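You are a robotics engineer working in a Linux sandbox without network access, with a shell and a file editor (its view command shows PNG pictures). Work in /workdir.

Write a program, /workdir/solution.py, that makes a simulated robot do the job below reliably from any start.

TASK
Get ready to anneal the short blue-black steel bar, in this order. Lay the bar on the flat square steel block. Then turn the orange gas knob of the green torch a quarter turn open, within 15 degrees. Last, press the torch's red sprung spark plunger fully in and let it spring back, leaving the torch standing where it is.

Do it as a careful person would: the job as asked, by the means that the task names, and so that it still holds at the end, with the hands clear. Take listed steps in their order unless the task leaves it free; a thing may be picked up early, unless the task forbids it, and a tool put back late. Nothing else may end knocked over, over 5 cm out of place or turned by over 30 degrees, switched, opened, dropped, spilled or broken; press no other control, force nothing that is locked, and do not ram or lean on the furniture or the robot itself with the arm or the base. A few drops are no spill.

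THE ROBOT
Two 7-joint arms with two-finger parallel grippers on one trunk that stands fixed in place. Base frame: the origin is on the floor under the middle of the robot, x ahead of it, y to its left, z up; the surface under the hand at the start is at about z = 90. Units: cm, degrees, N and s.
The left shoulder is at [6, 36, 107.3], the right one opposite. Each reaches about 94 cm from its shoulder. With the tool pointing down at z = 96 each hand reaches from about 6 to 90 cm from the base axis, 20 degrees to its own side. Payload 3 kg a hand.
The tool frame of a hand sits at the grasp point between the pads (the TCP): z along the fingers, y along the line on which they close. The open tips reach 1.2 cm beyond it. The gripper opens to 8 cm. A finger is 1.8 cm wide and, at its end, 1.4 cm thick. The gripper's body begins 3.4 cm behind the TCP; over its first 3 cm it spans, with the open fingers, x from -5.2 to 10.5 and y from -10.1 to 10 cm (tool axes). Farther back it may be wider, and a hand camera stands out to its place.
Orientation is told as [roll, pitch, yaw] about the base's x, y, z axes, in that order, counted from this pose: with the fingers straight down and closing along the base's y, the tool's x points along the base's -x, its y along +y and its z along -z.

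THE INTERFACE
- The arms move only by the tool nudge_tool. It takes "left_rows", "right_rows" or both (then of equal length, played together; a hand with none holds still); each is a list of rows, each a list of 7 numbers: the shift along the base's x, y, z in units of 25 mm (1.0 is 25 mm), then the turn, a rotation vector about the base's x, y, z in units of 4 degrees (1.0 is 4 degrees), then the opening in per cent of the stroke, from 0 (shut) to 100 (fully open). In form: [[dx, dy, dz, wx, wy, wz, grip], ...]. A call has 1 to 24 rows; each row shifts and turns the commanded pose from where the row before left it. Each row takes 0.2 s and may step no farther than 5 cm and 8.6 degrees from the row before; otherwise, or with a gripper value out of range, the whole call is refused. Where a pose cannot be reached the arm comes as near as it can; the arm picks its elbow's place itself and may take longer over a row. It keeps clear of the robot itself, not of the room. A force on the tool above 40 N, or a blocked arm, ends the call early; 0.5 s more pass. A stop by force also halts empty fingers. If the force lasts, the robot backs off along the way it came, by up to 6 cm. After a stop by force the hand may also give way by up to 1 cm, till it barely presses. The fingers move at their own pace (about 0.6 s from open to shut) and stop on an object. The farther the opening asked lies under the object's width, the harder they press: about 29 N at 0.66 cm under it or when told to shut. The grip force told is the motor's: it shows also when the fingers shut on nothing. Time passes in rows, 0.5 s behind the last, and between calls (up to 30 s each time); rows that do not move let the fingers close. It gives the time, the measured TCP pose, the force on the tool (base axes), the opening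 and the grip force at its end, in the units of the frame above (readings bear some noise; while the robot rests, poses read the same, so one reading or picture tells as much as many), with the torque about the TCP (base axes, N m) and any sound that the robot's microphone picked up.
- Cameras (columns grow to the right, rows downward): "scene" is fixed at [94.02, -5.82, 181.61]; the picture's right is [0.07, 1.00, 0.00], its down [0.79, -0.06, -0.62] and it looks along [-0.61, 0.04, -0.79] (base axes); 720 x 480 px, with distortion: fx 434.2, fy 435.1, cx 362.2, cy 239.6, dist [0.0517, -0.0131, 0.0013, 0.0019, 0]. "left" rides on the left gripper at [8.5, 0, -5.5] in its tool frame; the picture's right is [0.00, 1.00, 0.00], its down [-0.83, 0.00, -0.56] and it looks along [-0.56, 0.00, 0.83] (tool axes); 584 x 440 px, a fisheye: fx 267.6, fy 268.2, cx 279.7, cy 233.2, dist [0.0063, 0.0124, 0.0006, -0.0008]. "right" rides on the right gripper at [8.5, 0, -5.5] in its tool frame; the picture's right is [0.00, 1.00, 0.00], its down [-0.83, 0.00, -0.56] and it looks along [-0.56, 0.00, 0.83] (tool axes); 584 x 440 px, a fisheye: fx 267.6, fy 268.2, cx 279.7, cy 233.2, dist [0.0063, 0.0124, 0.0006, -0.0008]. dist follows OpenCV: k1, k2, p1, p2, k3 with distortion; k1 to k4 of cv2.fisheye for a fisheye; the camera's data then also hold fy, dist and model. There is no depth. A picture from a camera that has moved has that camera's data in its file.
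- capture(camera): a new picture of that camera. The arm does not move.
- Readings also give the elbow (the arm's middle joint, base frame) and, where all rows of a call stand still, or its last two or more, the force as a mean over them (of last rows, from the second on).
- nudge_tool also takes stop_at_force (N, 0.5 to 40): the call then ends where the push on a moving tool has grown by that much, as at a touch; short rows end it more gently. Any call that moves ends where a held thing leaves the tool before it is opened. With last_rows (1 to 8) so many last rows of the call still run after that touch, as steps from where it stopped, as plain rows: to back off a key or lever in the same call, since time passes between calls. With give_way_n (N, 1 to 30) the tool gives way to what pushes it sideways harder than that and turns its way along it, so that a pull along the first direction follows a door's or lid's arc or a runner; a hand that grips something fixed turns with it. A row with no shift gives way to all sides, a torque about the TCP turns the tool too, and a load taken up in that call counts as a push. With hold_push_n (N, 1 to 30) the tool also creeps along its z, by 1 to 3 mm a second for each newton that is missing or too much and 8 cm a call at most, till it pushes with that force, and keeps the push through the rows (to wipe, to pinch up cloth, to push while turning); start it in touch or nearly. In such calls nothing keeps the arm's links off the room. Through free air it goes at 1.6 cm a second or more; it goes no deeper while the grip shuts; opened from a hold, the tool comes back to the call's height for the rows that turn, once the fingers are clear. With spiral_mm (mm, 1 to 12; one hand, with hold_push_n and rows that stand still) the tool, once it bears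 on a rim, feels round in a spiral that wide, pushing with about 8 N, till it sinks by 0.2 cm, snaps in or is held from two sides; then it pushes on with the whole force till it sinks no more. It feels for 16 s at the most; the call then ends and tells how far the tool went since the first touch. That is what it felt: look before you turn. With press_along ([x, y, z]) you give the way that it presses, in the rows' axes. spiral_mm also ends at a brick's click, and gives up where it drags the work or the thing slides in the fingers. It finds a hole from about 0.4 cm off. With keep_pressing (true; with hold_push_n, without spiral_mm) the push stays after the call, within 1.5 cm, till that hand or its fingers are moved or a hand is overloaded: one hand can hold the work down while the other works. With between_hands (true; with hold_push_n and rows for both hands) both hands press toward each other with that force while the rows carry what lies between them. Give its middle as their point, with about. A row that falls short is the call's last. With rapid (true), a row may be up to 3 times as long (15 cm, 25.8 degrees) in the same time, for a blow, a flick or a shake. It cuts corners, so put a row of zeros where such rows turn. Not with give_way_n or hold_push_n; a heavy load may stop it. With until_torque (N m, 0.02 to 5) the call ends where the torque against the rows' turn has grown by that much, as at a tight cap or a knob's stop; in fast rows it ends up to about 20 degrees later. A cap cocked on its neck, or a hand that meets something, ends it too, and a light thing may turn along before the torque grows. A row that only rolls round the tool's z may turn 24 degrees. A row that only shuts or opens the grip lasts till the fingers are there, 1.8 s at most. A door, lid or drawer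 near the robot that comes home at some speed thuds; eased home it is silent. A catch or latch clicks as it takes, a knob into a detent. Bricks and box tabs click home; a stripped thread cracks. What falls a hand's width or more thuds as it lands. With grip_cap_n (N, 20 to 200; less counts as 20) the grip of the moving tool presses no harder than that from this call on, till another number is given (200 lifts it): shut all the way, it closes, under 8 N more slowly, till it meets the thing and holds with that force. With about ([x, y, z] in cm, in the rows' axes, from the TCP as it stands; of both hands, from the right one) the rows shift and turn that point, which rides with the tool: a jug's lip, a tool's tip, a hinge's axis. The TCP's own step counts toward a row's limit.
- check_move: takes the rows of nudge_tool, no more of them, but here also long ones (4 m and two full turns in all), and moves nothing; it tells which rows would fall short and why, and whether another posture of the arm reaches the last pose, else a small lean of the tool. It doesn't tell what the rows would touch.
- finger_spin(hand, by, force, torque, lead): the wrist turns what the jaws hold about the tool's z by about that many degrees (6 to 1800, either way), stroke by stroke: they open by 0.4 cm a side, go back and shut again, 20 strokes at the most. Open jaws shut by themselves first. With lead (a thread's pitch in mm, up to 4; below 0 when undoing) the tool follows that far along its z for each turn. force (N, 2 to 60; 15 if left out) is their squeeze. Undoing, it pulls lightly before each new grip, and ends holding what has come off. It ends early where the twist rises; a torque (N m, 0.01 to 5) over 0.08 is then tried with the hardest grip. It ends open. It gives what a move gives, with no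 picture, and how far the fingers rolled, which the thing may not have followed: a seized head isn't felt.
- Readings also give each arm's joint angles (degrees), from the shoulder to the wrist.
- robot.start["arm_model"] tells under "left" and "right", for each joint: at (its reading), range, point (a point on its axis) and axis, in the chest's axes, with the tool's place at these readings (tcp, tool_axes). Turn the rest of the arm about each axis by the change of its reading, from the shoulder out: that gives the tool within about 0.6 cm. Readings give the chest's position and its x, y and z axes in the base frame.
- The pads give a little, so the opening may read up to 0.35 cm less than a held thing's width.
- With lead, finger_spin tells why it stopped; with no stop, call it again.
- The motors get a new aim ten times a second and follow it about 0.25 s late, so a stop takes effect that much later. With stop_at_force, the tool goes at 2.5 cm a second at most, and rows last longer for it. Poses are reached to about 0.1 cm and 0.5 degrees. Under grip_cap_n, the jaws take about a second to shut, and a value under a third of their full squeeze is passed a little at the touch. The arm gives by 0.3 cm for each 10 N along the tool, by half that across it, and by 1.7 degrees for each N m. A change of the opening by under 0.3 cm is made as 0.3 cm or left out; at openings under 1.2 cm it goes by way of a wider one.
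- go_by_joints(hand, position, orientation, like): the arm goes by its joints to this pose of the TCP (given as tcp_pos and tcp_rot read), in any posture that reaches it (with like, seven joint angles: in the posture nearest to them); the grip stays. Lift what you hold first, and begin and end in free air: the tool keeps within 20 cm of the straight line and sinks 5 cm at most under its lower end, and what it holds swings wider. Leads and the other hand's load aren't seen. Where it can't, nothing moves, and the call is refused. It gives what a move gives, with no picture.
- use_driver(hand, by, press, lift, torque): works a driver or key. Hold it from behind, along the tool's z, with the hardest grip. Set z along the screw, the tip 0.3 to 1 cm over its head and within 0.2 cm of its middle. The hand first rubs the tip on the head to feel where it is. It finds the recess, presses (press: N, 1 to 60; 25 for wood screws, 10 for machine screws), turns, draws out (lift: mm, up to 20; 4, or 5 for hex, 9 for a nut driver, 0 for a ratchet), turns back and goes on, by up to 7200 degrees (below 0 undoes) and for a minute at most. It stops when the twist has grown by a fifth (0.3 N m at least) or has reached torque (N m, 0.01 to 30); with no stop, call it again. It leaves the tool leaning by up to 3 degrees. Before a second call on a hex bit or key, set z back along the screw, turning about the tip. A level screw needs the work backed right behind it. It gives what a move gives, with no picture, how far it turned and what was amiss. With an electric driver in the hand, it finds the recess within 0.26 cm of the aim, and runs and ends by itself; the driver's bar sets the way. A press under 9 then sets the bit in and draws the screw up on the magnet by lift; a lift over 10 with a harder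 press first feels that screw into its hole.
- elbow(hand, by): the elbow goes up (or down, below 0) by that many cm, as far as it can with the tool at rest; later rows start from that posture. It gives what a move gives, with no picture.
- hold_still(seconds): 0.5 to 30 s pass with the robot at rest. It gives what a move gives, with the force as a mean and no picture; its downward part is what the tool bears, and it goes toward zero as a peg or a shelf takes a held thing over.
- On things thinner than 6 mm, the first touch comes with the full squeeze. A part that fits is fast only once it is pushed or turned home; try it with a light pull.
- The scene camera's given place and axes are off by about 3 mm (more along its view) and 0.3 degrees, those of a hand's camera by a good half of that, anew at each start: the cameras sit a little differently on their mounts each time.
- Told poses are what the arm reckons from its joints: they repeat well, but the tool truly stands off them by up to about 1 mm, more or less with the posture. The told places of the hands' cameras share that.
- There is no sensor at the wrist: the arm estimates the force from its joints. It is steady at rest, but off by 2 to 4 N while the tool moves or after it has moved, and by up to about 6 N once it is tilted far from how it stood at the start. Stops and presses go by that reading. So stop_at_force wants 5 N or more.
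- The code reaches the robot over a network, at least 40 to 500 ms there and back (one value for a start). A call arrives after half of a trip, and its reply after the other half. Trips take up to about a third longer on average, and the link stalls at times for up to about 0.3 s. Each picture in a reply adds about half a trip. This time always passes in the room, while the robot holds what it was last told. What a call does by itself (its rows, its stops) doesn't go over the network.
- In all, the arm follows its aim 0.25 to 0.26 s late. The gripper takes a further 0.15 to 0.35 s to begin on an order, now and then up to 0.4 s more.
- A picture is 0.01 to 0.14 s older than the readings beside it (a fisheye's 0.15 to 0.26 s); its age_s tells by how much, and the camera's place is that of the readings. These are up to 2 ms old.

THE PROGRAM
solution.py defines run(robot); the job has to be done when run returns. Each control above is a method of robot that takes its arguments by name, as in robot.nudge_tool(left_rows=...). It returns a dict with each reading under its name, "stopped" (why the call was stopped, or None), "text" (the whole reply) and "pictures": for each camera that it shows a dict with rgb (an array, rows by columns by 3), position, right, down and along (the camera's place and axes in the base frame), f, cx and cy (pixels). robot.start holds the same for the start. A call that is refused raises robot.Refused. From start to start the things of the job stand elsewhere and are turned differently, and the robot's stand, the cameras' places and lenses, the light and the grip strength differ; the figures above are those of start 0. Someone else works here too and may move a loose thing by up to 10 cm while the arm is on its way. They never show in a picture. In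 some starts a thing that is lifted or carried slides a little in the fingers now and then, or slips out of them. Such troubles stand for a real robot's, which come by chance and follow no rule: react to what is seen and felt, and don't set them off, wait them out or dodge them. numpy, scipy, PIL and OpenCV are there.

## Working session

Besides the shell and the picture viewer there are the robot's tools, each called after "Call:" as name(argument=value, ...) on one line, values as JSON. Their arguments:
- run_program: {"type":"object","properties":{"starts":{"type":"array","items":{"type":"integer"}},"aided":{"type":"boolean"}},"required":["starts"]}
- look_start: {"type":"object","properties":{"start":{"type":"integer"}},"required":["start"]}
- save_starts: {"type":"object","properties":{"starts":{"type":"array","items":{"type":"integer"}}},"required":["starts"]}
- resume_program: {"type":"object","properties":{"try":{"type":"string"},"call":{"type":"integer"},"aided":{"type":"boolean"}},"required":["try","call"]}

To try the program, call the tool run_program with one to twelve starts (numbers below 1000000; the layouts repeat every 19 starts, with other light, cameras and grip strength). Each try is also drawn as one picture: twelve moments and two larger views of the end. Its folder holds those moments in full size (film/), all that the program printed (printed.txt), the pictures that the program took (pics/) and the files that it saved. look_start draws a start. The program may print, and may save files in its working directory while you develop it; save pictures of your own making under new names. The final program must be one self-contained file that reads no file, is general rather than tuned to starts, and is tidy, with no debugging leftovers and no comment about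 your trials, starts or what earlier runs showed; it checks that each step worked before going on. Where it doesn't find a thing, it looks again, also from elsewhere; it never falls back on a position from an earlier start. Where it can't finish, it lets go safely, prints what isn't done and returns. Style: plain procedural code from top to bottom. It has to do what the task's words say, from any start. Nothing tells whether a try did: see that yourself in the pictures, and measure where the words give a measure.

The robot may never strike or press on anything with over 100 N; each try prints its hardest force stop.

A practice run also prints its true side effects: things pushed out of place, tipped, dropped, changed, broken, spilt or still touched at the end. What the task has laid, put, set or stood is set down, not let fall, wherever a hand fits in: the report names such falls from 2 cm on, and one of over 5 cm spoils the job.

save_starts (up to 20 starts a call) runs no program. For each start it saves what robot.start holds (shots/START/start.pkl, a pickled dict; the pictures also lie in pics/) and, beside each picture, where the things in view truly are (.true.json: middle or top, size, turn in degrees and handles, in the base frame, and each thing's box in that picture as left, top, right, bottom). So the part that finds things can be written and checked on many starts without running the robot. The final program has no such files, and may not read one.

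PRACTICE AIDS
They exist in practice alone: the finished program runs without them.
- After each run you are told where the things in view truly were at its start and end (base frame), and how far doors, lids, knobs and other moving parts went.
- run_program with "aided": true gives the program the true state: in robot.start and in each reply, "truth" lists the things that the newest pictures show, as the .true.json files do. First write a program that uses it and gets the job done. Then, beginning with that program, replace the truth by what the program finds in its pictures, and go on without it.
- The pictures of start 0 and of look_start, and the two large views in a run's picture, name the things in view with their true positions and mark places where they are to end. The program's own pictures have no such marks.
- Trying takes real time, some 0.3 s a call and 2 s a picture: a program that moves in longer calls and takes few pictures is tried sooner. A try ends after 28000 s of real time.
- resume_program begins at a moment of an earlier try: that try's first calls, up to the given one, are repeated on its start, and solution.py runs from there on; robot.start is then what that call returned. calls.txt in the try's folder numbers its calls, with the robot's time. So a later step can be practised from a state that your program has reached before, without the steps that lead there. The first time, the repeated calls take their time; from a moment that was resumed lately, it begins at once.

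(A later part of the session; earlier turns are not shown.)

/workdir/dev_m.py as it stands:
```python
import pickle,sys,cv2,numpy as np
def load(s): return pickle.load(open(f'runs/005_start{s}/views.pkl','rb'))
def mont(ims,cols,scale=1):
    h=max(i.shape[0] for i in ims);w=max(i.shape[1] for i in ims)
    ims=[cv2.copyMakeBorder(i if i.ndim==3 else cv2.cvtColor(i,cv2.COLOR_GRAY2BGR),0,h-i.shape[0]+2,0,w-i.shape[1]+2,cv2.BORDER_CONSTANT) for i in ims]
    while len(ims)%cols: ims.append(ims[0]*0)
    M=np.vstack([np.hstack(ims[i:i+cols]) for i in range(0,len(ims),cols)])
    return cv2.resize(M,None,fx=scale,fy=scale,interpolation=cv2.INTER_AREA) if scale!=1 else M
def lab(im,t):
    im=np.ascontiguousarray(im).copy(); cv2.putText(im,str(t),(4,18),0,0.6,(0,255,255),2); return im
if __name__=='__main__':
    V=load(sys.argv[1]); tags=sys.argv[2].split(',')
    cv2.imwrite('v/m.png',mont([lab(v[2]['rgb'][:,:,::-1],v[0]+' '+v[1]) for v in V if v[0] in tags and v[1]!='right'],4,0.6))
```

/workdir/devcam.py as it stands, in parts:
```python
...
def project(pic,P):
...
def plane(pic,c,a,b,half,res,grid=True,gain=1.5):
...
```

```bash
cd /workdir && cat >> dev_m.py <<'E'
import json
def shot(s):
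    T={}
    for c in ['scene','left','right']:
        for t in json.load(open(f'/workdir/shots/{s}/pics/000_{c}.true.json'))['things']:
            if t['name']!='steel bench block' or 'top' in t: T.setdefault(t['name'],dict(t,seen=''))['seen']+=c[0]
    return pickle.load(open(f'/workdir/shots/{s}/start.pkl','rb')),T
RUNS=[0,4,5,6,7,10,12,13,14,15,17,18]
E
cat > dev_a.py <<'E'
from dev_m import *
from devcam import *
import collections
D=collections.defaultdict(list)
def samp(p,P):
    im=cv2.GaussianBlur(p['rgb'].astype(np.float32),(0,0),0.8)+4
    uv=project(p,np.atleast_2d(P)).round().astype(int)
    uv=uv[(uv[:,0]>5)&(uv[:,0]<575)&(uv[:,1]>2)&(uv[:,1]<290)]
    c=np.log(im[uv[:,1],uv[:,0]])
    return np.c_[c[:,0]-c[:,1],c[:,1]-c[:,2],np.exp(c.max(1))]
ang=np.radians(np.arange(0,360,30));ring=np.c_[np.cos(ang),np.sin(ang),0*ang]
for s in RUNS:
    for tag,cam,p,T,_ in load(s):
        if cam!='left':continue
        K=np.array(T['gas knob']['centre']);B=np.array(T['steel bench block']['top']);b=np.array(T['blued steel bar']['centre'])
        def add(n,P): D[tag,n]+=list(samp(p,P))
        if tag in('survey','knob_a2','knob_a','end'):
            add('knob',K+[0,0,.55]+.7*ring[[2,4,5,6,7,8,9,10]]);add('head',K+[[0,1.8,-1.1]]);add('noz',K+[[0,-4,-1.8]]);add('nozt',K+[[0,-6.3,-1.8]]);add('pl',K+[[0,2.9,-2.2]])
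            add('woodK',K+[[3,-3,-2],[-3,-3,-2]])
        if tag in('survey','knob_b2'):
            v=np.array(p['position'])-K;v[2]=0;v/=np.linalg.norm(v);add('green',K+1.8*v+[[0,0,-9],[0,0,-11]])
        if tag=='end': add('flame',K+[[0,-9,-2.5],[0,-10,-2.5]])
        if tag in('survey','bar_high','bar_low'):
            add('bar',b+[0,0,.8]);add('woodb',b+4*ring)
        if tag in('survey','block_high'):
            add('block',B+2.5*ring);add('woodB',B+7*ring)
np.set_printoptions(precision=2,suppress=True,linewidth=150)
for k in sorted(D,key=lambda k:k[::-1]):
    if D[k]:a=np.percentile(D[k],[3,50,97],axis=0);print(k,len(D[k]),'rg',a[:,0],'gb',a[:,1],'max',a[:,2].round())
E
python dev_a.py
```

```text
('bar_high', 'bar') 12 rg [-0.12 -0.07 -0.04] gb [-0.2  -0.16 -0.11] max [47. 64. 83.]
('bar_low', 'bar') 12 rg [-0.1  -0.07 -0.03] gb [-0.2  -0.15 -0.11] max [35. 54. 96.]
('survey', 'bar') 12 rg [-0.12 -0.07 -0.01] gb [-0.19 -0.15 -0.1 ] max [ 36.  80. 180.]
('block_high', 'block') 144 rg [-0.06 -0.01  0.02] gb [-0.08 -0.04  0.02] max [126. 187. 258.]
('survey', 'block') 141 rg [-0.06 -0.01  0.02] gb [-0.08 -0.04  0.02] max [ 98. 210. 259.]
('end', 'flame') 24 rg [-0.28 -0.23  0.76] gb [-0.32 -0.23 -0.11] max [ 95. 247. 259.]
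('knob_b2', 'green') 24 rg [-0.07 -0.01  0.03] gb [0.37 0.42 0.46] max [60. 65. 81.]
('survey', 'green') 24 rg [0.02 0.06 0.12] gb [0.39 0.45 0.53] max [43. 46. 61.]
('end', 'head') 12 rg [-0.04 -0.    0.03] gb [-0.07 -0.04  0.01] max [44. 61. 73.]
('knob_a', 'head') 12 rg [-0.05  0.01  0.04] gb [-0.08 -0.04  0.01] max [35. 42. 47.]
('knob_a2', 'head') 12 rg [-0.05  0.    0.06] gb [-0.09 -0.04 -0.01] max [32. 36. 46.]
('survey', 'head') 12 rg [-0.03  0.02  0.3 ] gb [-0.07 -0.04  0.01] max [29. 42. 60.]
('end', 'knob') 96 rg [0.18 0.28 0.34] gb [0.2  0.54 0.68] max [115. 162. 202.]
('knob_a', 'knob') 96 rg [0.28 0.33 0.37] gb [0.55 0.67 0.75] max [107. 133. 158.]
('knob_a2', 'knob') 36 rg [0.28 0.33 0.37] gb [0.63 0.73 0.83] max [ 91. 100. 135.]
('survey', 'knob') 96 rg [0.21 0.3  0.36] gb [0.3  0.64 0.74] max [ 91. 167. 195.]
('end', 'noz') 12 rg [0.11 0.16 0.18] gb [0.3  0.37 0.42] max [ 81. 116. 182.]
('knob_a', 'noz') 12 rg [0.11 0.15 0.19] gb [0.31 0.34 0.44] max [ 86. 116. 144.]
('survey', 'noz') 12 rg [0.11 0.17 0.22] gb [0.3  0.36 0.45] max [ 90.  98. 126.]
('end', 'nozt') 12 rg [-0.27 -0.11  0.47] gb [-0.56 -0.44 -0.21] max [ 73.  93. 158.]
('knob_a', 'nozt') 12 rg [-0.03  0.2   0.56] gb [-0.41 -0.33  0.08] max [34. 49. 78.]
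('survey', 'nozt') 12 rg [0.15 0.26 0.52] gb [-0.32 -0.18  0.01] max [57. 70. 95.]
('end', 'pl') 12 rg [0.65 0.72 0.76] gb [-0.    0.03  0.09] max [105. 133. 161.]
('knob_a', 'pl') 12 rg [0.89 0.94 0.97] gb [0.07 0.11 0.16] max [ 85. 103. 123.]
('knob_a2', 'pl') 12 rg [0.9  0.94 1.02] gb [0.08 0.1  0.18] max [ 93. 104. 136.]
('survey', 'pl') 12 rg [0.8  0.97 1.31] gb [0.08 0.12 0.3 ] max [ 77. 121. 154.]
('block_high', 'woodB') 144 rg [0.09 0.54 0.68] gb [-0.03  0.09  0.17] max [ 49.  99. 179.]
('survey', 'woodB') 124 rg [0.1  0.52 0.74] gb [-0.03  0.08  0.19] max [ 54.  99. 186.]
('end', 'woodK') 24 rg [0.51 0.57 0.64] gb [0.04 0.13 0.2 ] max [ 89. 106. 128.]
('knob_a', 'woodK') 24 rg [0.53 0.62 0.66] gb [0.08 0.11 0.17] max [ 91. 102. 131.]
('survey', 'woodK') 24 rg [0.55 0.66 0.76] gb [0.08 0.15 0.22] max [ 89. 104. 122.]
('bar_high', 'woodb') 144 rg [0.46 0.62 0.76] gb [0.04 0.11 0.22] max [ 58.  83. 105.]
('bar_low', 'woodb') 122 rg [0.42 0.63 0.84] gb [0.03 0.12 0.27] max [41. 67. 97.]
('survey', 'woodb') 144 rg [0.41 0.6  0.84] gb [0.   0.1  0.25] max [ 67.  94. 115.]
```

```bash
cd /workdir && cat > dev_a.py <<'E'
from dev_m import *
from scipy.spatial.transform import Rotation as Rot
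R0=np.diag([-1.,1.,-1.])
def ax(yaw,pitch): return Rot.from_euler('yz',[pitch,yaw],degrees=True).as_matrix()@R0
np.set_printoptions(precision=3,suppress=True,linewidth=150)
for s in (5,13):
  for tag,cam,p,T,C in load(s):
    if cam!='left':continue
    R=ax(*C[3:5]); M=R.T@np.array([p['right'],p['down'],p['along']]).T
    if tag=='survey':M0=M
    print(s,tag.ljust(12),R.T@(p['position']-C[:3]),Rot.from_matrix(M@M0.T).as_rotvec(degrees=True).round(2),p['age_s'])
for s in range(0,40,5):
    st,T=shot(s)
    for h in ('left',):
        p=st['pictures'][h];R=Rot.from_euler('xyz',st[h+'_tcp_rot'],degrees=True).as_matrix()@R0
        print(s,R.T@(np.array(p['position'])-st[h+'_tcp_pos']),R.T@p['along'],p['f'],p['cx'],p['cy'],p['rgb'].shape)
print(st.keys(), st['arm_model']['left']['point'][:2], st['arm_model']['left']['range'])
E
python dev_a.py
```

```text
5 survey       [ 8.472  0.04  -5.459] [ 0. -0.  0.] 0.179
5 bar_high     [ 8.636  0.118 -5.53 ] [ 0.05  0.09 -0.08] 0.2
5 bar_over     [ 8.658  0.088 -5.47 ] [-0.07 -0.07 -0.03] 0.174
5 bar_low      [ 8.629  0.119 -5.5  ] [-0.07 -0.05 -0.03] 0.197
5 bar_down     [ 8.64   0.139 -5.46 ] [-0.04 -0.03 -0.03] 0.184
5 bar_grip     [ 8.64   0.139 -5.48 ] [-0.08 -0.04 -0.03] 0.184
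5 bar_up       [ 8.63   0.139 -5.51 ] [-0.06 -0.04 -0.03] 0.203
5 block_high   [ 8.538  0.25  -5.44 ] [ 0.19 -0.07 -0.03] 0.176
5 block_low    [ 8.541  0.222 -5.42 ] [ 0.15 -0.1  -0.01] 0.19
5 laid_low     [ 8.552  0.173 -5.48 ] [ 0.14 -0.03 -0.03] 0.193
5 laid_high    [ 8.582  0.162 -5.48 ] [ 0.15 -0.04 -0.03] 0.194
5 knob_a       [ 8.56 -0.03 -5.42] [-0.16  0.04 -0.36] 0.184
5 knob_a2      [ 8.596 -0.01  -5.461] [-0.05 -0.04 -0.4 ] 0.189
5 knob_b2      [ 8.525 -0.06  -5.428] [-0.05  0.18 -0.17] 0.178
5 knob_b       [ 8.49 -0.12 -5.43] [-0.34  0.2  -0.21] 0.189
5 knob_c       [ 8.57 -0.01 -5.51] [-0.28  0.04 -0.23] 0.189
5 knob_c2      [ 8.668  0.    -5.38 ] [-0.28 -0.23 -0.25] 0.184
5 knob_d       [ 8.476 -0.11  -5.514] [-0.04  0.23 -0.19] 0.179
5 pinch_far    [ 8.516 -0.08  -5.491] [ 0.06  0.09 -0.17] 0.175
5 pinch_near   [ 8.417 -0.03  -5.443] [ 0.05  0.05 -0.19] 0.203
5 pinch_in     [ 8.43  -0.08  -5.495] [ 0.05  0.05 -0.19] 0.186
5 pinch_shut   [ 8.438 -0.04  -5.5  ] [ 0.07  0.04 -0.13] 0.181
5 pinch_open   [ 8.438 -0.04  -5.5  ] [ 0.07  0.04 -0.13] 0.192
5 pinch_out    [ 8.456 -0.04  -5.45 ] [ 0.07  0.03 -0.14] 0.175
5 end          [ 8.451 -0.09  -5.459] [-0.3   0.29 -0.31] 0.18
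13 survey       [ 8.668  0.13  -5.417] [ 0. -0. -0.] 0.175
13 bar_high     [ 8.639  0.088 -5.43 ] [-0.16  0.11  0.03] 0.192
13 bar_over     [ 8.726  0.058 -5.47 ] [-0.14  0.04  0.02] 0.169
13 bar_low      [ 8.638  0.037 -5.45 ] [-0.15  0.15  0.03] 0.174
13 bar_down     [ 8.705  0.029 -5.41 ] [-0.17  0.11  0.02] 0.163
13 bar_grip     [ 8.705  0.029 -5.41 ] [-0.17  0.11  0.01] 0.169
13 bar_up       [ 8.702  0.038 -5.44 ] [-0.15  0.17  0.05] 0.173
13 block_high   [ 8.608 -0.056 -5.44 ] [-0.28  0.14 -0.15] 0.19
13 block_low    [ 8.63  -0.153 -5.42 ] [-0.29  0.18 -0.11] 0.165
13 laid_low     [ 8.677 -0.114 -5.41 ] [-0.28  0.15 -0.13] 0.193
13 laid_high    [ 8.741 -0.115 -5.42 ] [-0.27  0.14 -0.13] 0.192
13 knob_a       [ 8.49 -0.18 -5.48] [-0.09  0.32 -0.03] 0.18
13 knob_a2      [ 8.489 -0.19  -5.448] [-0.51  0.21 -0.25] 0.183
13 knob_b2      [ 8.321 -0.01  -5.514] [-0.05  0.41 -0.11] 0.177
13 knob_b       [ 8.33  0.   -5.47] [-0.42  0.21 -0.11] 0.174
13 knob_c       [ 8.58 -0.18 -5.4 ] [-0.2   0.07 -0.15] 0.186
13 knob_c2      [ 8.513 -0.2   -5.38 ] [-0.4   0.1  -0.19] 0.189
13 knob_d       [ 8.283 -0.05  -5.452] [-0.13  0.49  0.04] 0.18
13 pinch_far    [ 8.379 -0.01  -5.651] [-0.16  0.49  0.1 ] 0.174
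13 pinch_near   [ 8.343  0.05  -5.671] [-0.15  0.4   0.15] 0.194
13 pinch_in     [ 8.387  0.03  -5.66 ] [-0.15  0.39  0.11] 0.171
13 pinch_shut   [ 8.351  0.04  -5.659] [-0.2   0.49  0.02] 0.164
13 pinch_open   [ 8.335  0.05  -5.648] [-0.17  0.48  0.06] 0.163
13 pinch_out    [ 8.328 -0.06  -5.58 ] [-0.2   0.48  0.02] 0.163
13 end          [ 8.314 -0.05  -5.413] [-0.18  0.02 -0.11] 0.167
0 [ 8.619  0.06  -5.46 ] [-0.563  0.002  0.826] 267.6 279.7 233.2 (440, 584, 3)
5 [ 8.43   0.065 -5.47 ] [-0.562 -0.001  0.827] 267.6 279.7 233.2 (440, 584, 3)
10 [ 8.55  -0.11  -5.455] [-0.562  0.001  0.827] 267.6 279.7 233.2 (440, 584, 3)
15 [ 8.62  -0.015 -5.465] [-0.563  0.     0.826] 267.6 279.7 233.2 (440, 584, 3)
20 [ 8.58   0.07  -5.465] [-0.563  0.001  0.826] 267.6 279.7 233.2 (440, 584, 3)
25 [ 8.571  0.115 -5.465] [-0.561  0.001  0.828] 267.6 279.7 233.2 (440, 584, 3)
30 [ 8.6   0.05 -5.49] [-0.561  0.     0.828] 267.6 279.7 233.2 (440, 584, 3)
35 [ 8.55   0.145 -5.465] [-0.562 -0.001  0.827] 267.6 279.7 233.2 (440, 584, 3)
dict_keys(['stopped', 'text', 't', 'left_tcp_pos', 'left_tcp_rot', 'left_wrist_force', 'left_torque', 'left_width', 'left_finger_force', 'left_joint angles', 'left_elbow', 'right_tcp_pos', 'right_tcp_rot', 'right_wrist_force', 'right_torque', 'right_width', 'right_finger_force', 'right_joint angles', 'right_elbow', 'chest position', 'chest axes', 'pictures', 'arm_model']) [[6.0, 36.0, 0.0], [6.0, 36.0, 0.0]] [[-164.0, 164.0], [-99.0, 99.0], [-164.0, 164.0], [6.0, 174.0], [-164.0, 164.0], [-33.0, 179.0], [-209.0, 119.0]]
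```

```bash
cd /workdir && cat > vis.py <<'E'
import itertools
import cv2
import numpy as np
from scipy import ndimage
from scipy.spatial.transform import Rotation

BENCH = 90.0
BAR_LENGTH, BAR_SIDE = 6.2, 1.5
BLOCK_SIDE, BLOCK_HEIGHT = 8.0, 2.0
KNOB_TOP, HEAD_TOP, NOZZLE_HEIGHT = 16.15, 14.5, 13.1

def points(xs, ys, zs):
    return np.array(list(itertools.product(*map(np.atleast_1d, (xs, ys, zs)))), float)

def rings(radii, z, count=16):
    angles = np.linspace(0, 2 * np.pi, count, endpoint=False)
    return np.array([[r * np.cos(a), r * np.sin(a), z] for r in radii for a in angles])

def box_shape(length, width, height, own, ground):
    parts = [(own, points(0, 0, height))]
    gaps = np.array([0.15, 0.4, 0.7])
    spread = np.linspace(-1, 1, 5)
    for sign in (1, -1):
        for colour, shift in ((ground, gaps), (own, -gaps)):
            parts.append((colour, points(spread * (length / 2 - 0.4), sign * (width / 2 + shift), height)))
            parts.append((colour, points(sign * (length / 2 + shift), spread * (width / 2 - 0.4), height)))
    return parts

BAR = box_shape(BAR_LENGTH, BAR_SIDE, BAR_SIDE, "steel", "wood")
BLOCK = box_shape(BLOCK_SIDE, BLOCK_SIDE, BLOCK_HEIGHT, "steel", "wood")
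TORCH = [("orange", rings([0.5], KNOB_TOP, 6)),
         ("green", rings([1.0], 5.0, 8)),
         ("steel", rings([1.0], 12.0, 8)),
         ("not orange", rings([1.5], KNOB_TOP)),
         ("not wood", points([3, 4, 5, 6], 0, NOZZLE_HEIGHT)),
         ("wood", points([4, 5, 6], [-1.3, 1.3], NOZZLE_HEIGHT))]
KNOB = [("orange", rings([0.85, 0.95, 1.05], KNOB_TOP, 37)),
        ("not orange", rings([1.15, 1.25, 1.35], KNOB_TOP, 37))]
HEAD = [("not wood", points([2.8, 3.4, 4.0, 4.6], [-0.6, -0.5, -0.4, 0.4, 0.5, 0.6], NOZZLE_HEIGHT)),
        ("wood", points([2.8, 3.4, 4.0, 4.6], [-1.0, -0.9, -0.8, 0.8, 0.9, 1.0], NOZZLE_HEIGHT)),
        ("steel", points([-1.7, 1.7], [-1.0, -0.5, 0, 0.5, 1.0], HEAD_TOP))]

def ramp(values, low, high):
    return np.clip((values - low) / (high - low), 0, 1)

def with_colours(picture):
    rgb = cv2.GaussianBlur(picture["rgb"].astype(np.float32), (0, 0), 0.7)
    red, green, blue = np.log(rgb + 3).transpose(2, 0, 1)
    redness, yellowness = red - green, green - blue
    wood = ramp(redness - np.abs(yellowness), 0.0, 0.3)
    warm = ramp(redness, 0.12, 0.22)
    orange = ramp(yellowness, 0.25, 0.5) * warm * (1 - wood)
    return {**picture, "wood": wood, "not wood": 1 - wood, "orange": orange, "not orange": 1 - orange,
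            "steel": (1 - ramp(redness, 0.05, 0.4)) * (1 - ramp(yellowness, 0.1, 0.3)),
            "green": ramp(yellowness, 0.15, 0.35) * (1 - warm),
            "brightness": green}

def project(view, places):
    rays = (places - view["position"]) @ np.array([view["right"], view["down"], view["along"]]).T
    x, y = (rays[..., i] / np.maximum(rays[..., 2], 1e-3) for i in (0, 1))
    k, r2 = view["dist"], x * x + y * y + 1e-12
    if view["model"] == "fisheye":
        angle = np.arctan(np.sqrt(r2))
        scale = angle * np.polyval([k[3], k[2], k[1], k[0], 1], angle ** 2) / np.sqrt(r2)
        u, v = x * scale, y * scale
        hidden = (angle > 1.08) | (y > 0.25)
    else:
        scale = np.polyval([k[4], k[1], k[0], 1], r2)
        u = x * scale + 2 * k[2] * x * y + k[3] * (r2 + 2 * x * x)
        v = y * scale + 2 * k[3] * x * y + k[2] * (r2 + 2 * y * y)
        hidden = r2 > 2
    return np.where(hidden, -1, [view["cy"] + view["fy"] * v, view["cx"] + view["f"] * u])

def sample(view, colour, places):
    return ndimage.map_coordinates(view[colour], project(view, places), order=1, cval=np.nan)

def placed(local, poses):
    poses = np.asarray(poses)[..., None, :]
    flat = (local[:, 0] + 1j * local[:, 1]) * np.exp(1j * np.radians(poses[..., 3]))
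    return poses[..., :3] + np.stack([flat.real, flat.imag, local[:, 2] + 0 * flat.real], -1)

def agreement(view, shape, poses):
    samples = [sample(view, colour, placed(local, poses)) for colour, local in shape]
    return np.ma.stack([np.ma.masked_invalid(values).mean(-1) for values in samples])

def refine(view, shape, pose, steps):
    moves = np.unique(list(itertools.product(*[(-step, 0, step) for step in steps])), axis=0)
    for scale in 0.75 ** np.arange(12):
        trials = pose + scale * moves
        pose = trials[agreement(view, shape, trials).mean(0).argmax()]
    return pose

def quality(view, shape, pose):
    parts = agreement(view, shape, [pose])
    return float(np.ma.filled((parts.mean() + parts.min()) / 2, 0))

def search(view, shape, centre, radius, symmetry):
    span = np.arange(-radius, radius + 0.1, 0.5)
    spots = points(centre[0] + span, centre[1] + span, centre[2])
    colour, local = shape[0]
    spots = spots[sample(view, colour, spots + local.mean(0)) > 0.5]
    yaws = np.arange(0, symmetry, 10)
    poses = np.column_stack([np.repeat(spots, len(yaws), 0), np.tile(yaws, len(spots))])
    for part in shape:
        poses = poses[agreement(view, [part], poses)[0].filled(0) > 0.2]
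    if len(poses) == 0:
        return 0.0, None
    pose = poses[agreement(view, shape, poses).prod(0).argmax()]
    pose = refine(view, shape, pose, (0.3, 0.3, 0, 4))
    return quality(view, shape, pose), pose
E
cat > dev_v.py <<'E'
from dev_m import *
import vis as S,time,sys
np.set_printoptions(precision=2,suppress=True,linewidth=200)
def truths(T):
    return {'bar':(S.BAR,180,T['blued steel bar']['centre'],T['blued steel bar']['yaw']),'block':(S.BLOCK,90,T['steel bench block']['top'],T['steel bench block']['yaw']+6),'torch':(S.TORCH,360,T['gas knob']['centre'],-90)}
def test(name,pics,T):
    o=name+':'
    V=[S.with_colours(p) for p in pics]
    for k,(sh,sym,c,y) in truths(T).items():
        o+=' |'
        for v in V:
            q,p=S.search(v,sh,[55,5,90],50,sym)
            if p is None: o+='   --';continue
            e=np.hypot(*(p[:2]-c[:2]));a=abs((p[3]-y+sym/2)%sym-sym/2)
            o+=' %3d%s'%(q*100,'X' if e>1.5 else 'a' if a>10 else ' ')
    print(o,flush=True)
t=time.time()
for s in RUNS:
    V=load(s);test('r%2d'%s,[v[2] for v in V[:3]],V[0][3])
for s in range(40):
    st,T=shot(s);test('s%2d'%s,[st['pictures'][c] for c in ('left','right','scene')],T)
print(time.time()-t)
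E
python dev_v.py
```

```text
r 0: |  53X  74   85X |  57X  53X  55X |  81   66   80 
r 4: |  74   79   92  |  56X  53X  59X |  71   70   87 
r 5: |  95   83   53X |  67X  47X  55X |  73   61   81 
r 6: |  89   59X  93  |  50X  61X  57X |  71   69a  74X
r 7: |  89   67   91  |  57X  48X  52X |  62   67   68 
r10: |  95   55X  86  |  62X  58X  58X |  72   66   71 
r12: |  92   74   94  |  61X  50X  62X |  80   65   61X
r13: |  84   42X  92  |  55X  50X  59X |  63   64   77 
r14: |  94   48X  85  |  57X  61X  67X |  65   63a  71 
r15: |  87   80   89  |  57X  63X  55X |  70   71   86 
r17: |  91   70X  90  |  50X  59X  67X |  66   67a  77 
r18: |  87   43X  92  |  63X  59X  57X |  78   66   80 
s 0: |  80   85   53X |  56X  49X  55X |  76   67   79 
s 1: |  91   81   87  |  62X  55X  57X |  67   62a  75 
s 2: |  84   72   91  |  51X  55X  70X |  79   54   73X
s 3: |  94   87   92  |  67X  51X  57X |  75   67   79 
s 4: |  80   90   92  |  51X  44X  59X |  63   63a  89 
s 5: |  94   92   52X |  58X  58X  56X |  77   65a  82 
s 6: |  91   57X  93  |  52X  65X  56X |  78   51   79 
s 7: |  85   79   92  |  68X  65X  50X |  69   55   68 
s 8: |  92   85   86  |  65X  53X  58X |  62   60   79 
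s 9: |  82   85   86  |  66X  57X  58X |  73   66   77 
s10: |  93   72   86  |  60X  52X  58X |  78   56   71 
s11: |  93   86   87  |  67X  65X  58X |  75   64   78 
s12: |  93   78   94  |  61X  41X  57X |  73   40   62X
s13: |  87   70   93  |  66X  51X  59X |  75   67   82 
s14: |  95   84   84  |  60X  56X  67X |  66   61   71 
s15: |  91   87   89  |  53X  60X  56X |  71   60   86 
s16: |  91   70   95  |  59X  59X  58X |  78   55   82 
s17: |  91   80   89  |  76X  66X  67X |  79   56   79 
s18: |  85   75   93  |  64X  56X  58X |  70   59a  82 
s19: |  41X  85   55X |  65X  59X  49X |  78   62   72 
s20: |  92   80   91  |  54X  63X  60X |  76   69   80 
s21: |  80   67   87  |  57X  54X  55X |  75   58a  81 
s22: |  95   76   83  |  58X  68X  70X |  79   69   83 
s23: |  85   79   86  |  52X  62X  58X |  70   50a  80 
s24: |  87   90   87  |  58X  62X  53X |  70   59   82 
s25: |  92   75   89  |  61X  55X  58X |  76   64   70X
s26: |  84   74   90  |  67X  51X  59X |  72   59   82 
s27: |  92   88   84  |  66X  54X  51X |  55   64a  83 
s28: |  85   77   85  |  57X  64X  57X |  73   66a  81 
s29: |  94   84   89  |  53X  50X  60X |  79   69a  75 
s30: |  92   77   93  |  58X  59X  58X |  77   62   79 
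s31: |  60X  77   89  |  65X  47X  55X |  79    --  88 
s32: |  77   68   93  |  67X  60X  67X |  69   69   75 
s33: |  52X  92   89  |  57X  52X  58X |  60   65   84 
s34: |  96   86   90  |  52X  47X  52X |  77   64a  78 
s35: |  92   82   93  |  59X  55X  68X |  79   52   82 
s36: |  88   51X  92  |  59X  56X  54X |  77   56   81 
s37: |  90   80   94  |  65X  54X  67X |  74   40   53 
s38: |  56X  42X  42X |  58X  46X  49X |  77   73   79a
s39: |  83   73   89  |  57X  43X  55X |  75   55   80 
248.52648735046387
```

```bash
cd /workdir && python - <<'E'
from dev_m import *
import vis as S
for s in RUNS[:4]:
    V={(v[0],v[1]):v for v in load(s)}
    _,_,p,T,_=V['block_high','left'];print(T.get('block2'),V['end','left'][3].get('block2'))
    v=S.with_colours(p);B=T['steel bench block']
    for L in (9.6,9.8,10,10.2,10.4):
        sh=S.box_shape(L,L,2,'steel','wood');q=S.refine(v,sh,np.array([*B['top'][:2],90,B['yaw']+6]),(.3,.3,0,4));print(L,round(S.quality(v,sh,q),3),(q-[*B['top'],B['yaw']]).round(2),end=';')
    print()
E
sed -i 's/BLOCK_SIDE, BLOCK_HEIGHT = 8.0/BLOCK_SIDE, BLOCK_HEIGHT = 10.0/' vis.py
cat > dev_a.py <<'E'
from dev_m import *
from devcam import *
import vis as S
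ims=[]
def add(p,T,name):
    v=S.with_colours(p)
    for c,half in ((np.array(T['blued steel bar']['centre'])+[0,0,.8],6),(np.array(T['gas knob']['centre']),9)):
        ims.append(lab(plane(p,c,[0,1,0],[1,0,0],half,half/75,False,1.5),name))
        q=dict(p,rgb=(np.dstack([v['wood']+v['orange'],v['green']+v['orange'],v['steel']])*255).astype(np.uint8))
        ims.append(plane(q,c,[0,1,0],[1,0,0],half,half/75,False,1))
for s,i in ((0,0),(4,0),(7,0),(13,0),(6,2),(12,2)):
    V=load(s);add(V[i][2],V[0][3],f'r{s} {i}')
for s,c in ((19,'left'),(31,'left'),(33,'left'),(38,'left'),(38,'right'),(38,'scene'),(27,'left'),(37,'scene'),(2,'scene')):
    st,T=shot(s);add(st['pictures'][c],T,f's{s}{c}')
cv2.imwrite('v/m.png',mont(ims,12))
E
python dev_a.py
```

```text
{'name': 'steel bench block', 'centre': [63.6, -3.2, 91.0], 'size': [10.0, 10.0, 2.0], 'yaw': -32.0, 'tilt': 0, 'foot_top_z': [90.0, 92.0]} {'name': 'steel bench block', 'centre': [63.6, -3.2, 91.0], 'size': [10.0, 10.0, 2.0], 'yaw': -32.0, 'tilt': 0, 'foot_top_z': [90.0, 92.0]}
9.6 0.756 [-0.55  0.22 -2.    5.94];9.8 0.929 [-0.37  0.27 -2.    6.  ];10 0.979 [-0.39  0.26 -2.    5.77];10.2 0.937 [-0.36  0.25 -2.    5.7 ];10.4 0.809 [-0.35  0.17 -2.    5.52];
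{'name': 'steel bench block', 'centre': [52.6, -1.9, 91.0], 'size': [10.0, 10.0, 2.0], 'yaw': -40.0, 'tilt': 0, 'foot_top_z': [90.0, 92.0]} {'name': 'steel bench block', 'centre': [52.6, -1.9, 91.0], 'size': [10.0, 10.0, 2.0], 'yaw': -40.0, 'tilt': 0, 'foot_top_z': [90.0, 92.0]}
9.6 0.564 [ 0.05 -0.32 -2.    5.72];9.8 0.685 [-0.28 -0.01 -2.    5.71];10 0.846 [-0.27 -0.2  -2.    5.54];10.2 0.945 [-0.22 -0.22 -2.    5.7 ];10.4 0.922 [-0.21 -0.22 -2.    6.  ];
{'name': 'steel bench block', 'centre': [62.3, -0.2, 91.0], 'size': [10.0, 10.0, 2.0], 'yaw': -131.0, 'tilt': 0, 'foot_top_z': [90.0, 92.0]} {'name': 'steel bench block', 'centre': [62.3, -0.2, 91.0], 'size': [10.0, 10.0, 2.0], 'yaw': -131.0, 'tilt': 0, 'foot_top_z': [90.0, 92.0]}
9.6 0.726 [-0.2  -0.43 -2.    6.61];9.8 0.83 [-0.25 -0.24 -2.    6.5 ];10 0.979 [-0.16 -0.3  -2.    6.71];10.2 0.966 [-0.17 -0.28 -2.    6.58];10.4 0.82 [-0.2  -0.37 -2.    6.55];
{'name': 'steel bench block', 'centre': [62.6, 13.2, 91.0], 'size': [10.0, 10.0, 2.0], 'yaw': -144.0, 'tilt': 0, 'foot_top_z': [90.0, 92.0]} {'name': 'steel bench block', 'centre': [62.6, 13.2, 91.0], 'size': [10.0, 10.0, 2.0], 'yaw': -144.0, 'tilt': 0, 'foot_top_z': [90.0, 92.0]}
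9.6 0.789 [-0.3   0.29 -2.    5.39];9.8 0.944 [-0.37  0.17 -2.    5.81];10 0.993 [-0.37  0.14 -2.    5.63];10.2 0.905 [-0.33  0.12 -2.    5.77];10.4 0.759 [-0.47  0.18 -2.    5.61];
```

View /workdir/v/m.png

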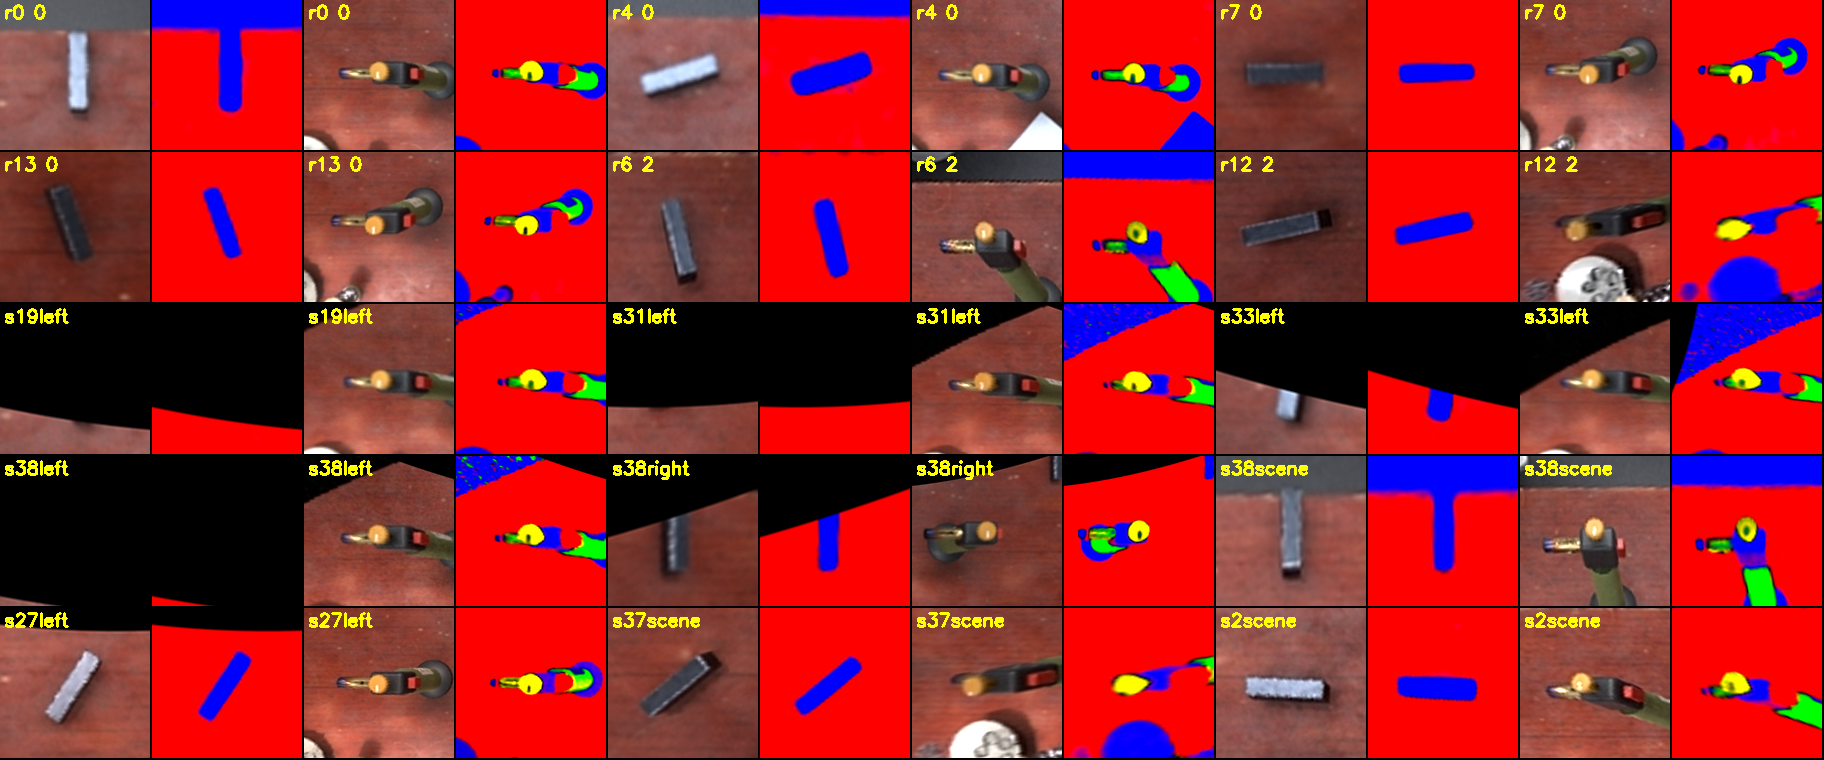

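```bash
cd /workdir && python - <<'E'
import re
s=open('vis.py').read()
s=s.replace('ramp(yellowness, 0.25, 0.5) * warm','ramp(yellowness, 0.2, 0.45) * warm')
s=s.replace('"green": ramp(yellowness, 0.15, 0.35) * (1 - warm)','"green": ramp(yellowness - 2 * np.abs(redness), 0.0, 0.2)')
s=s.replace('''("green", rings([1.0], 5.0, 8)),
         ("steel", rings([1.0], 12.0, 8)),''','''("green", rings([1.0], 4.5, 8)),
         ("steel", rings([1.0], 12.5, 8)),''').replace('("not orange", rings([1.5], KNOB_TOP)),','("not orange", rings([1.7], KNOB_TOP)),')
open('vis.py','w').write(s)
E
cat > dev_v.py <<'E'
from dev_m import *
import vis as S,time,sys
from multiprocessing import Pool
def truths(T):
    return {'bar':(S.BAR,180,T['blued steel bar']['centre'],T['blued steel bar']['yaw']),'block':(S.BLOCK,90,T['steel bench block']['top'],T['steel bench block']['yaw']+6),'torch':(S.TORCH,360,T['gas knob']['centre'],-90)}
def test(a):
    if a[0]=='r': V=load(a[1]);pics,T=[v[2] for v in V[:3]],V[0][3]
    else: st,T=shot(a[1]);pics=[st['pictures'][c] for c in ('left','right','scene')]
    V=[S.with_colours(p) for p in pics];O=[]
    for k,(sh,sym,c,y) in truths(T).items():
        for v in V:
            q,p=S.search(v,sh,[*c[:2],90],2,sym)
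            e=99 if p is None else abs((p[3]-y+sym/2)%sym-sym/2)
            v2=dict(v);m=v[sh[0][0]].copy();uv=S.project(v,np.array([c]))[:,0];cv2.circle(m,(int(uv[1]),int(uv[0])),{'bar':18,'block':40,'torch':14}[k],0,-1);v2[sh[0][0]]=m
            q2,p2=S.search(v2,sh,[55,5,90],50,sym)
            O.append((q,e,q2,*((p2[:2]-T['gas knob']['centre'][:2]) if q2 else (0,0))))
    return O
if __name__=='__main__':
    A=[('r',s) for s in RUNS]+[('s',s) for s in range(40)]
    O=np.array(Pool(2).map(test,A))
    np.set_printoptions(precision=2,suppress=True,linewidth=200)
    for i,n in enumerate(k+' '+c for k in ('bar','block','torch') for c in 'LRS'):
        o=O[:,i];j=np.argsort(-o[:,2])[:4]
        print(n,'true',np.sort(o[:,0])[[0,1,2,3,5,8,13,26]],'yawerr',np.sort(o[:,1])[[26,-5,-2,-1]].round(),'false',[(A[k][0]+str(A[k][1]),*o[k,2:].round(2).tolist()[:1],*o[k,3:].round().tolist()) for k in j])
E
time python dev_v.py
```

```text
bar L true [0.   0.   0.   0.   0.76 0.81 0.85 0.91] yawerr [ 1.  2. 99. 99.] false [('s15', 0.62, 22.0, -26.0), ('s3', 0.61, 22.0, -29.0), ('s21', 0.61, 22.0, -27.0), ('s31', 0.61, 40.0, 8.0)]
bar R true [0.   0.   0.46 0.51 0.55 0.68 0.71 0.78] yawerr [ 1.  3. 99. 99.] false [('s19', 0.86, 46.0, 2.0), ('s39', 0.64, 22.0, -30.0), ('r6', 0.59, 22.0, -25.0), ('s25', 0.59, 40.0, 25.0)]
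bar S true [0.41 0.41 0.42 0.42 0.45 0.85 0.86 0.9 ] yawerr [ 1.  2. 15. 17.] false [('r0', 0.85, 36.0, 23.0), ('s2', 0.69, 49.0, 12.0), ('s7', 0.64, 48.0, 14.0), ('r7', 0.64, 48.0, 14.0)]
block L true [0.53 0.6  0.6  0.64 0.69 0.71 0.77 0.84] yawerr [0. 1. 1. 2.] false [('s14', 0.66, 47.0, 8.0), ('s27', 0.65, 49.0, 8.0), ('s9', 0.64, 45.0, 9.0), ('s4', 0.64, 15.0, -23.0)]
block R true [0.47 0.59 0.7  0.71 0.71 0.8  0.84 0.88] yawerr [0. 1. 2. 2.] false [('s6', 0.68, 47.0, 9.0), ('s33', 0.65, 15.0, -23.0), ('r5', 0.65, 15.0, -23.0), ('s39', 0.64, 14.0, -23.0)]
block S true [0.79 0.8  0.86 0.87 0.88 0.9  0.91 0.94] yawerr [0. 1. 1. 1.] false [('s27', 0.66, 44.0, 12.0), ('r12', 0.6, 15.0, -24.0), ('s19', 0.6, 15.0, -23.0), ('s26', 0.6, 16.0, -23.0)]
torch L true [0.62 0.63 0.66 0.67 0.69 0.72 0.73 0.78] yawerr [3. 5. 8. 9.] false [('r13', 0.46, -0.0, -2.0), ('s30', 0.45, -1.0, -2.0), ('s3', 0.43, -1.0, -3.0), ('s2', 0.43, -1.0, -2.0)]
torch R true [0.   0.   0.44 0.45 0.47 0.56 0.6  0.65] yawerr [  7.  99. 166. 167.] false [('r0', 0.0, 0.0, 0.0), ('r4', 0.0, 0.0, 0.0), ('r5', 0.0, 0.0, 0.0), ('r6', 0.0, 0.0, 0.0)]
torch S true [0.64 0.72 0.72 0.73 0.74 0.78 0.8  0.85] yawerr [  5.   8. 152. 153.] false [('s28', 0.38, 40.0, -17.0), ('r0', 0.0, 0.0, 0.0), ('r5', 0.0, 0.0, 0.0), ('r4', 0.0, 0.0, 0.0)]
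real	2m4.306s
user	3m24.807s
sys	0m34.656s
```

```bash
cd /workdir && cat > dev_a.py <<'E'
from dev_m import *
from devcam import *
import vis as S
ims=[]
def add(p,c,name,half=10):
    v=S.with_colours(p)
    ims.append(lab(plane(p,c,[0,1,0],[1,0,0],half,half/75,False,1.2),name))
    q=dict(p,rgb=(np.dstack([v['wood']+v['orange'],v['green']+v['orange'],v['steel']]).clip(0,1)*255).astype(np.uint8))
    ims.append(plane(q,c,[0,1,0],[1,0,0],half,half/75,False,1))
for a in [('r',s) for s in RUNS]+[('s',s) for s in range(40)]:
    if a[0]=='r': V=load(a[1]);pics,T=[v[2] for v in V[:3]],V[0][3]
    else: st,T=shot(a[1]);pics=[st['pictures'][c] for c in ('left','right','scene')]
    B=T['steel bench block'];K=np.array(T['gas knob']['centre'])
    for i in (0,1):
        q,p=S.search(S.with_colours(pics[i]),S.BLOCK,[*B['top'][:2],90],2,90)
        if q<.7: add(pics[i],B['top'],f'{a[0]}{a[1]} {i} {q:.2f}')
    if a==('s',19):add(pics[1],[K[0]+46,K[1]+2,91.5],'f')
    if a==('r',0):add(pics[2],[K[0]+36,K[1]+23,91.5],'f');add(pics[0],[K[0]+36,K[1]+23,91.5],'f')
cv2.imwrite('v/m.png',mont(ims,10))
E
python dev_a.py
```

```text
(no output)
```

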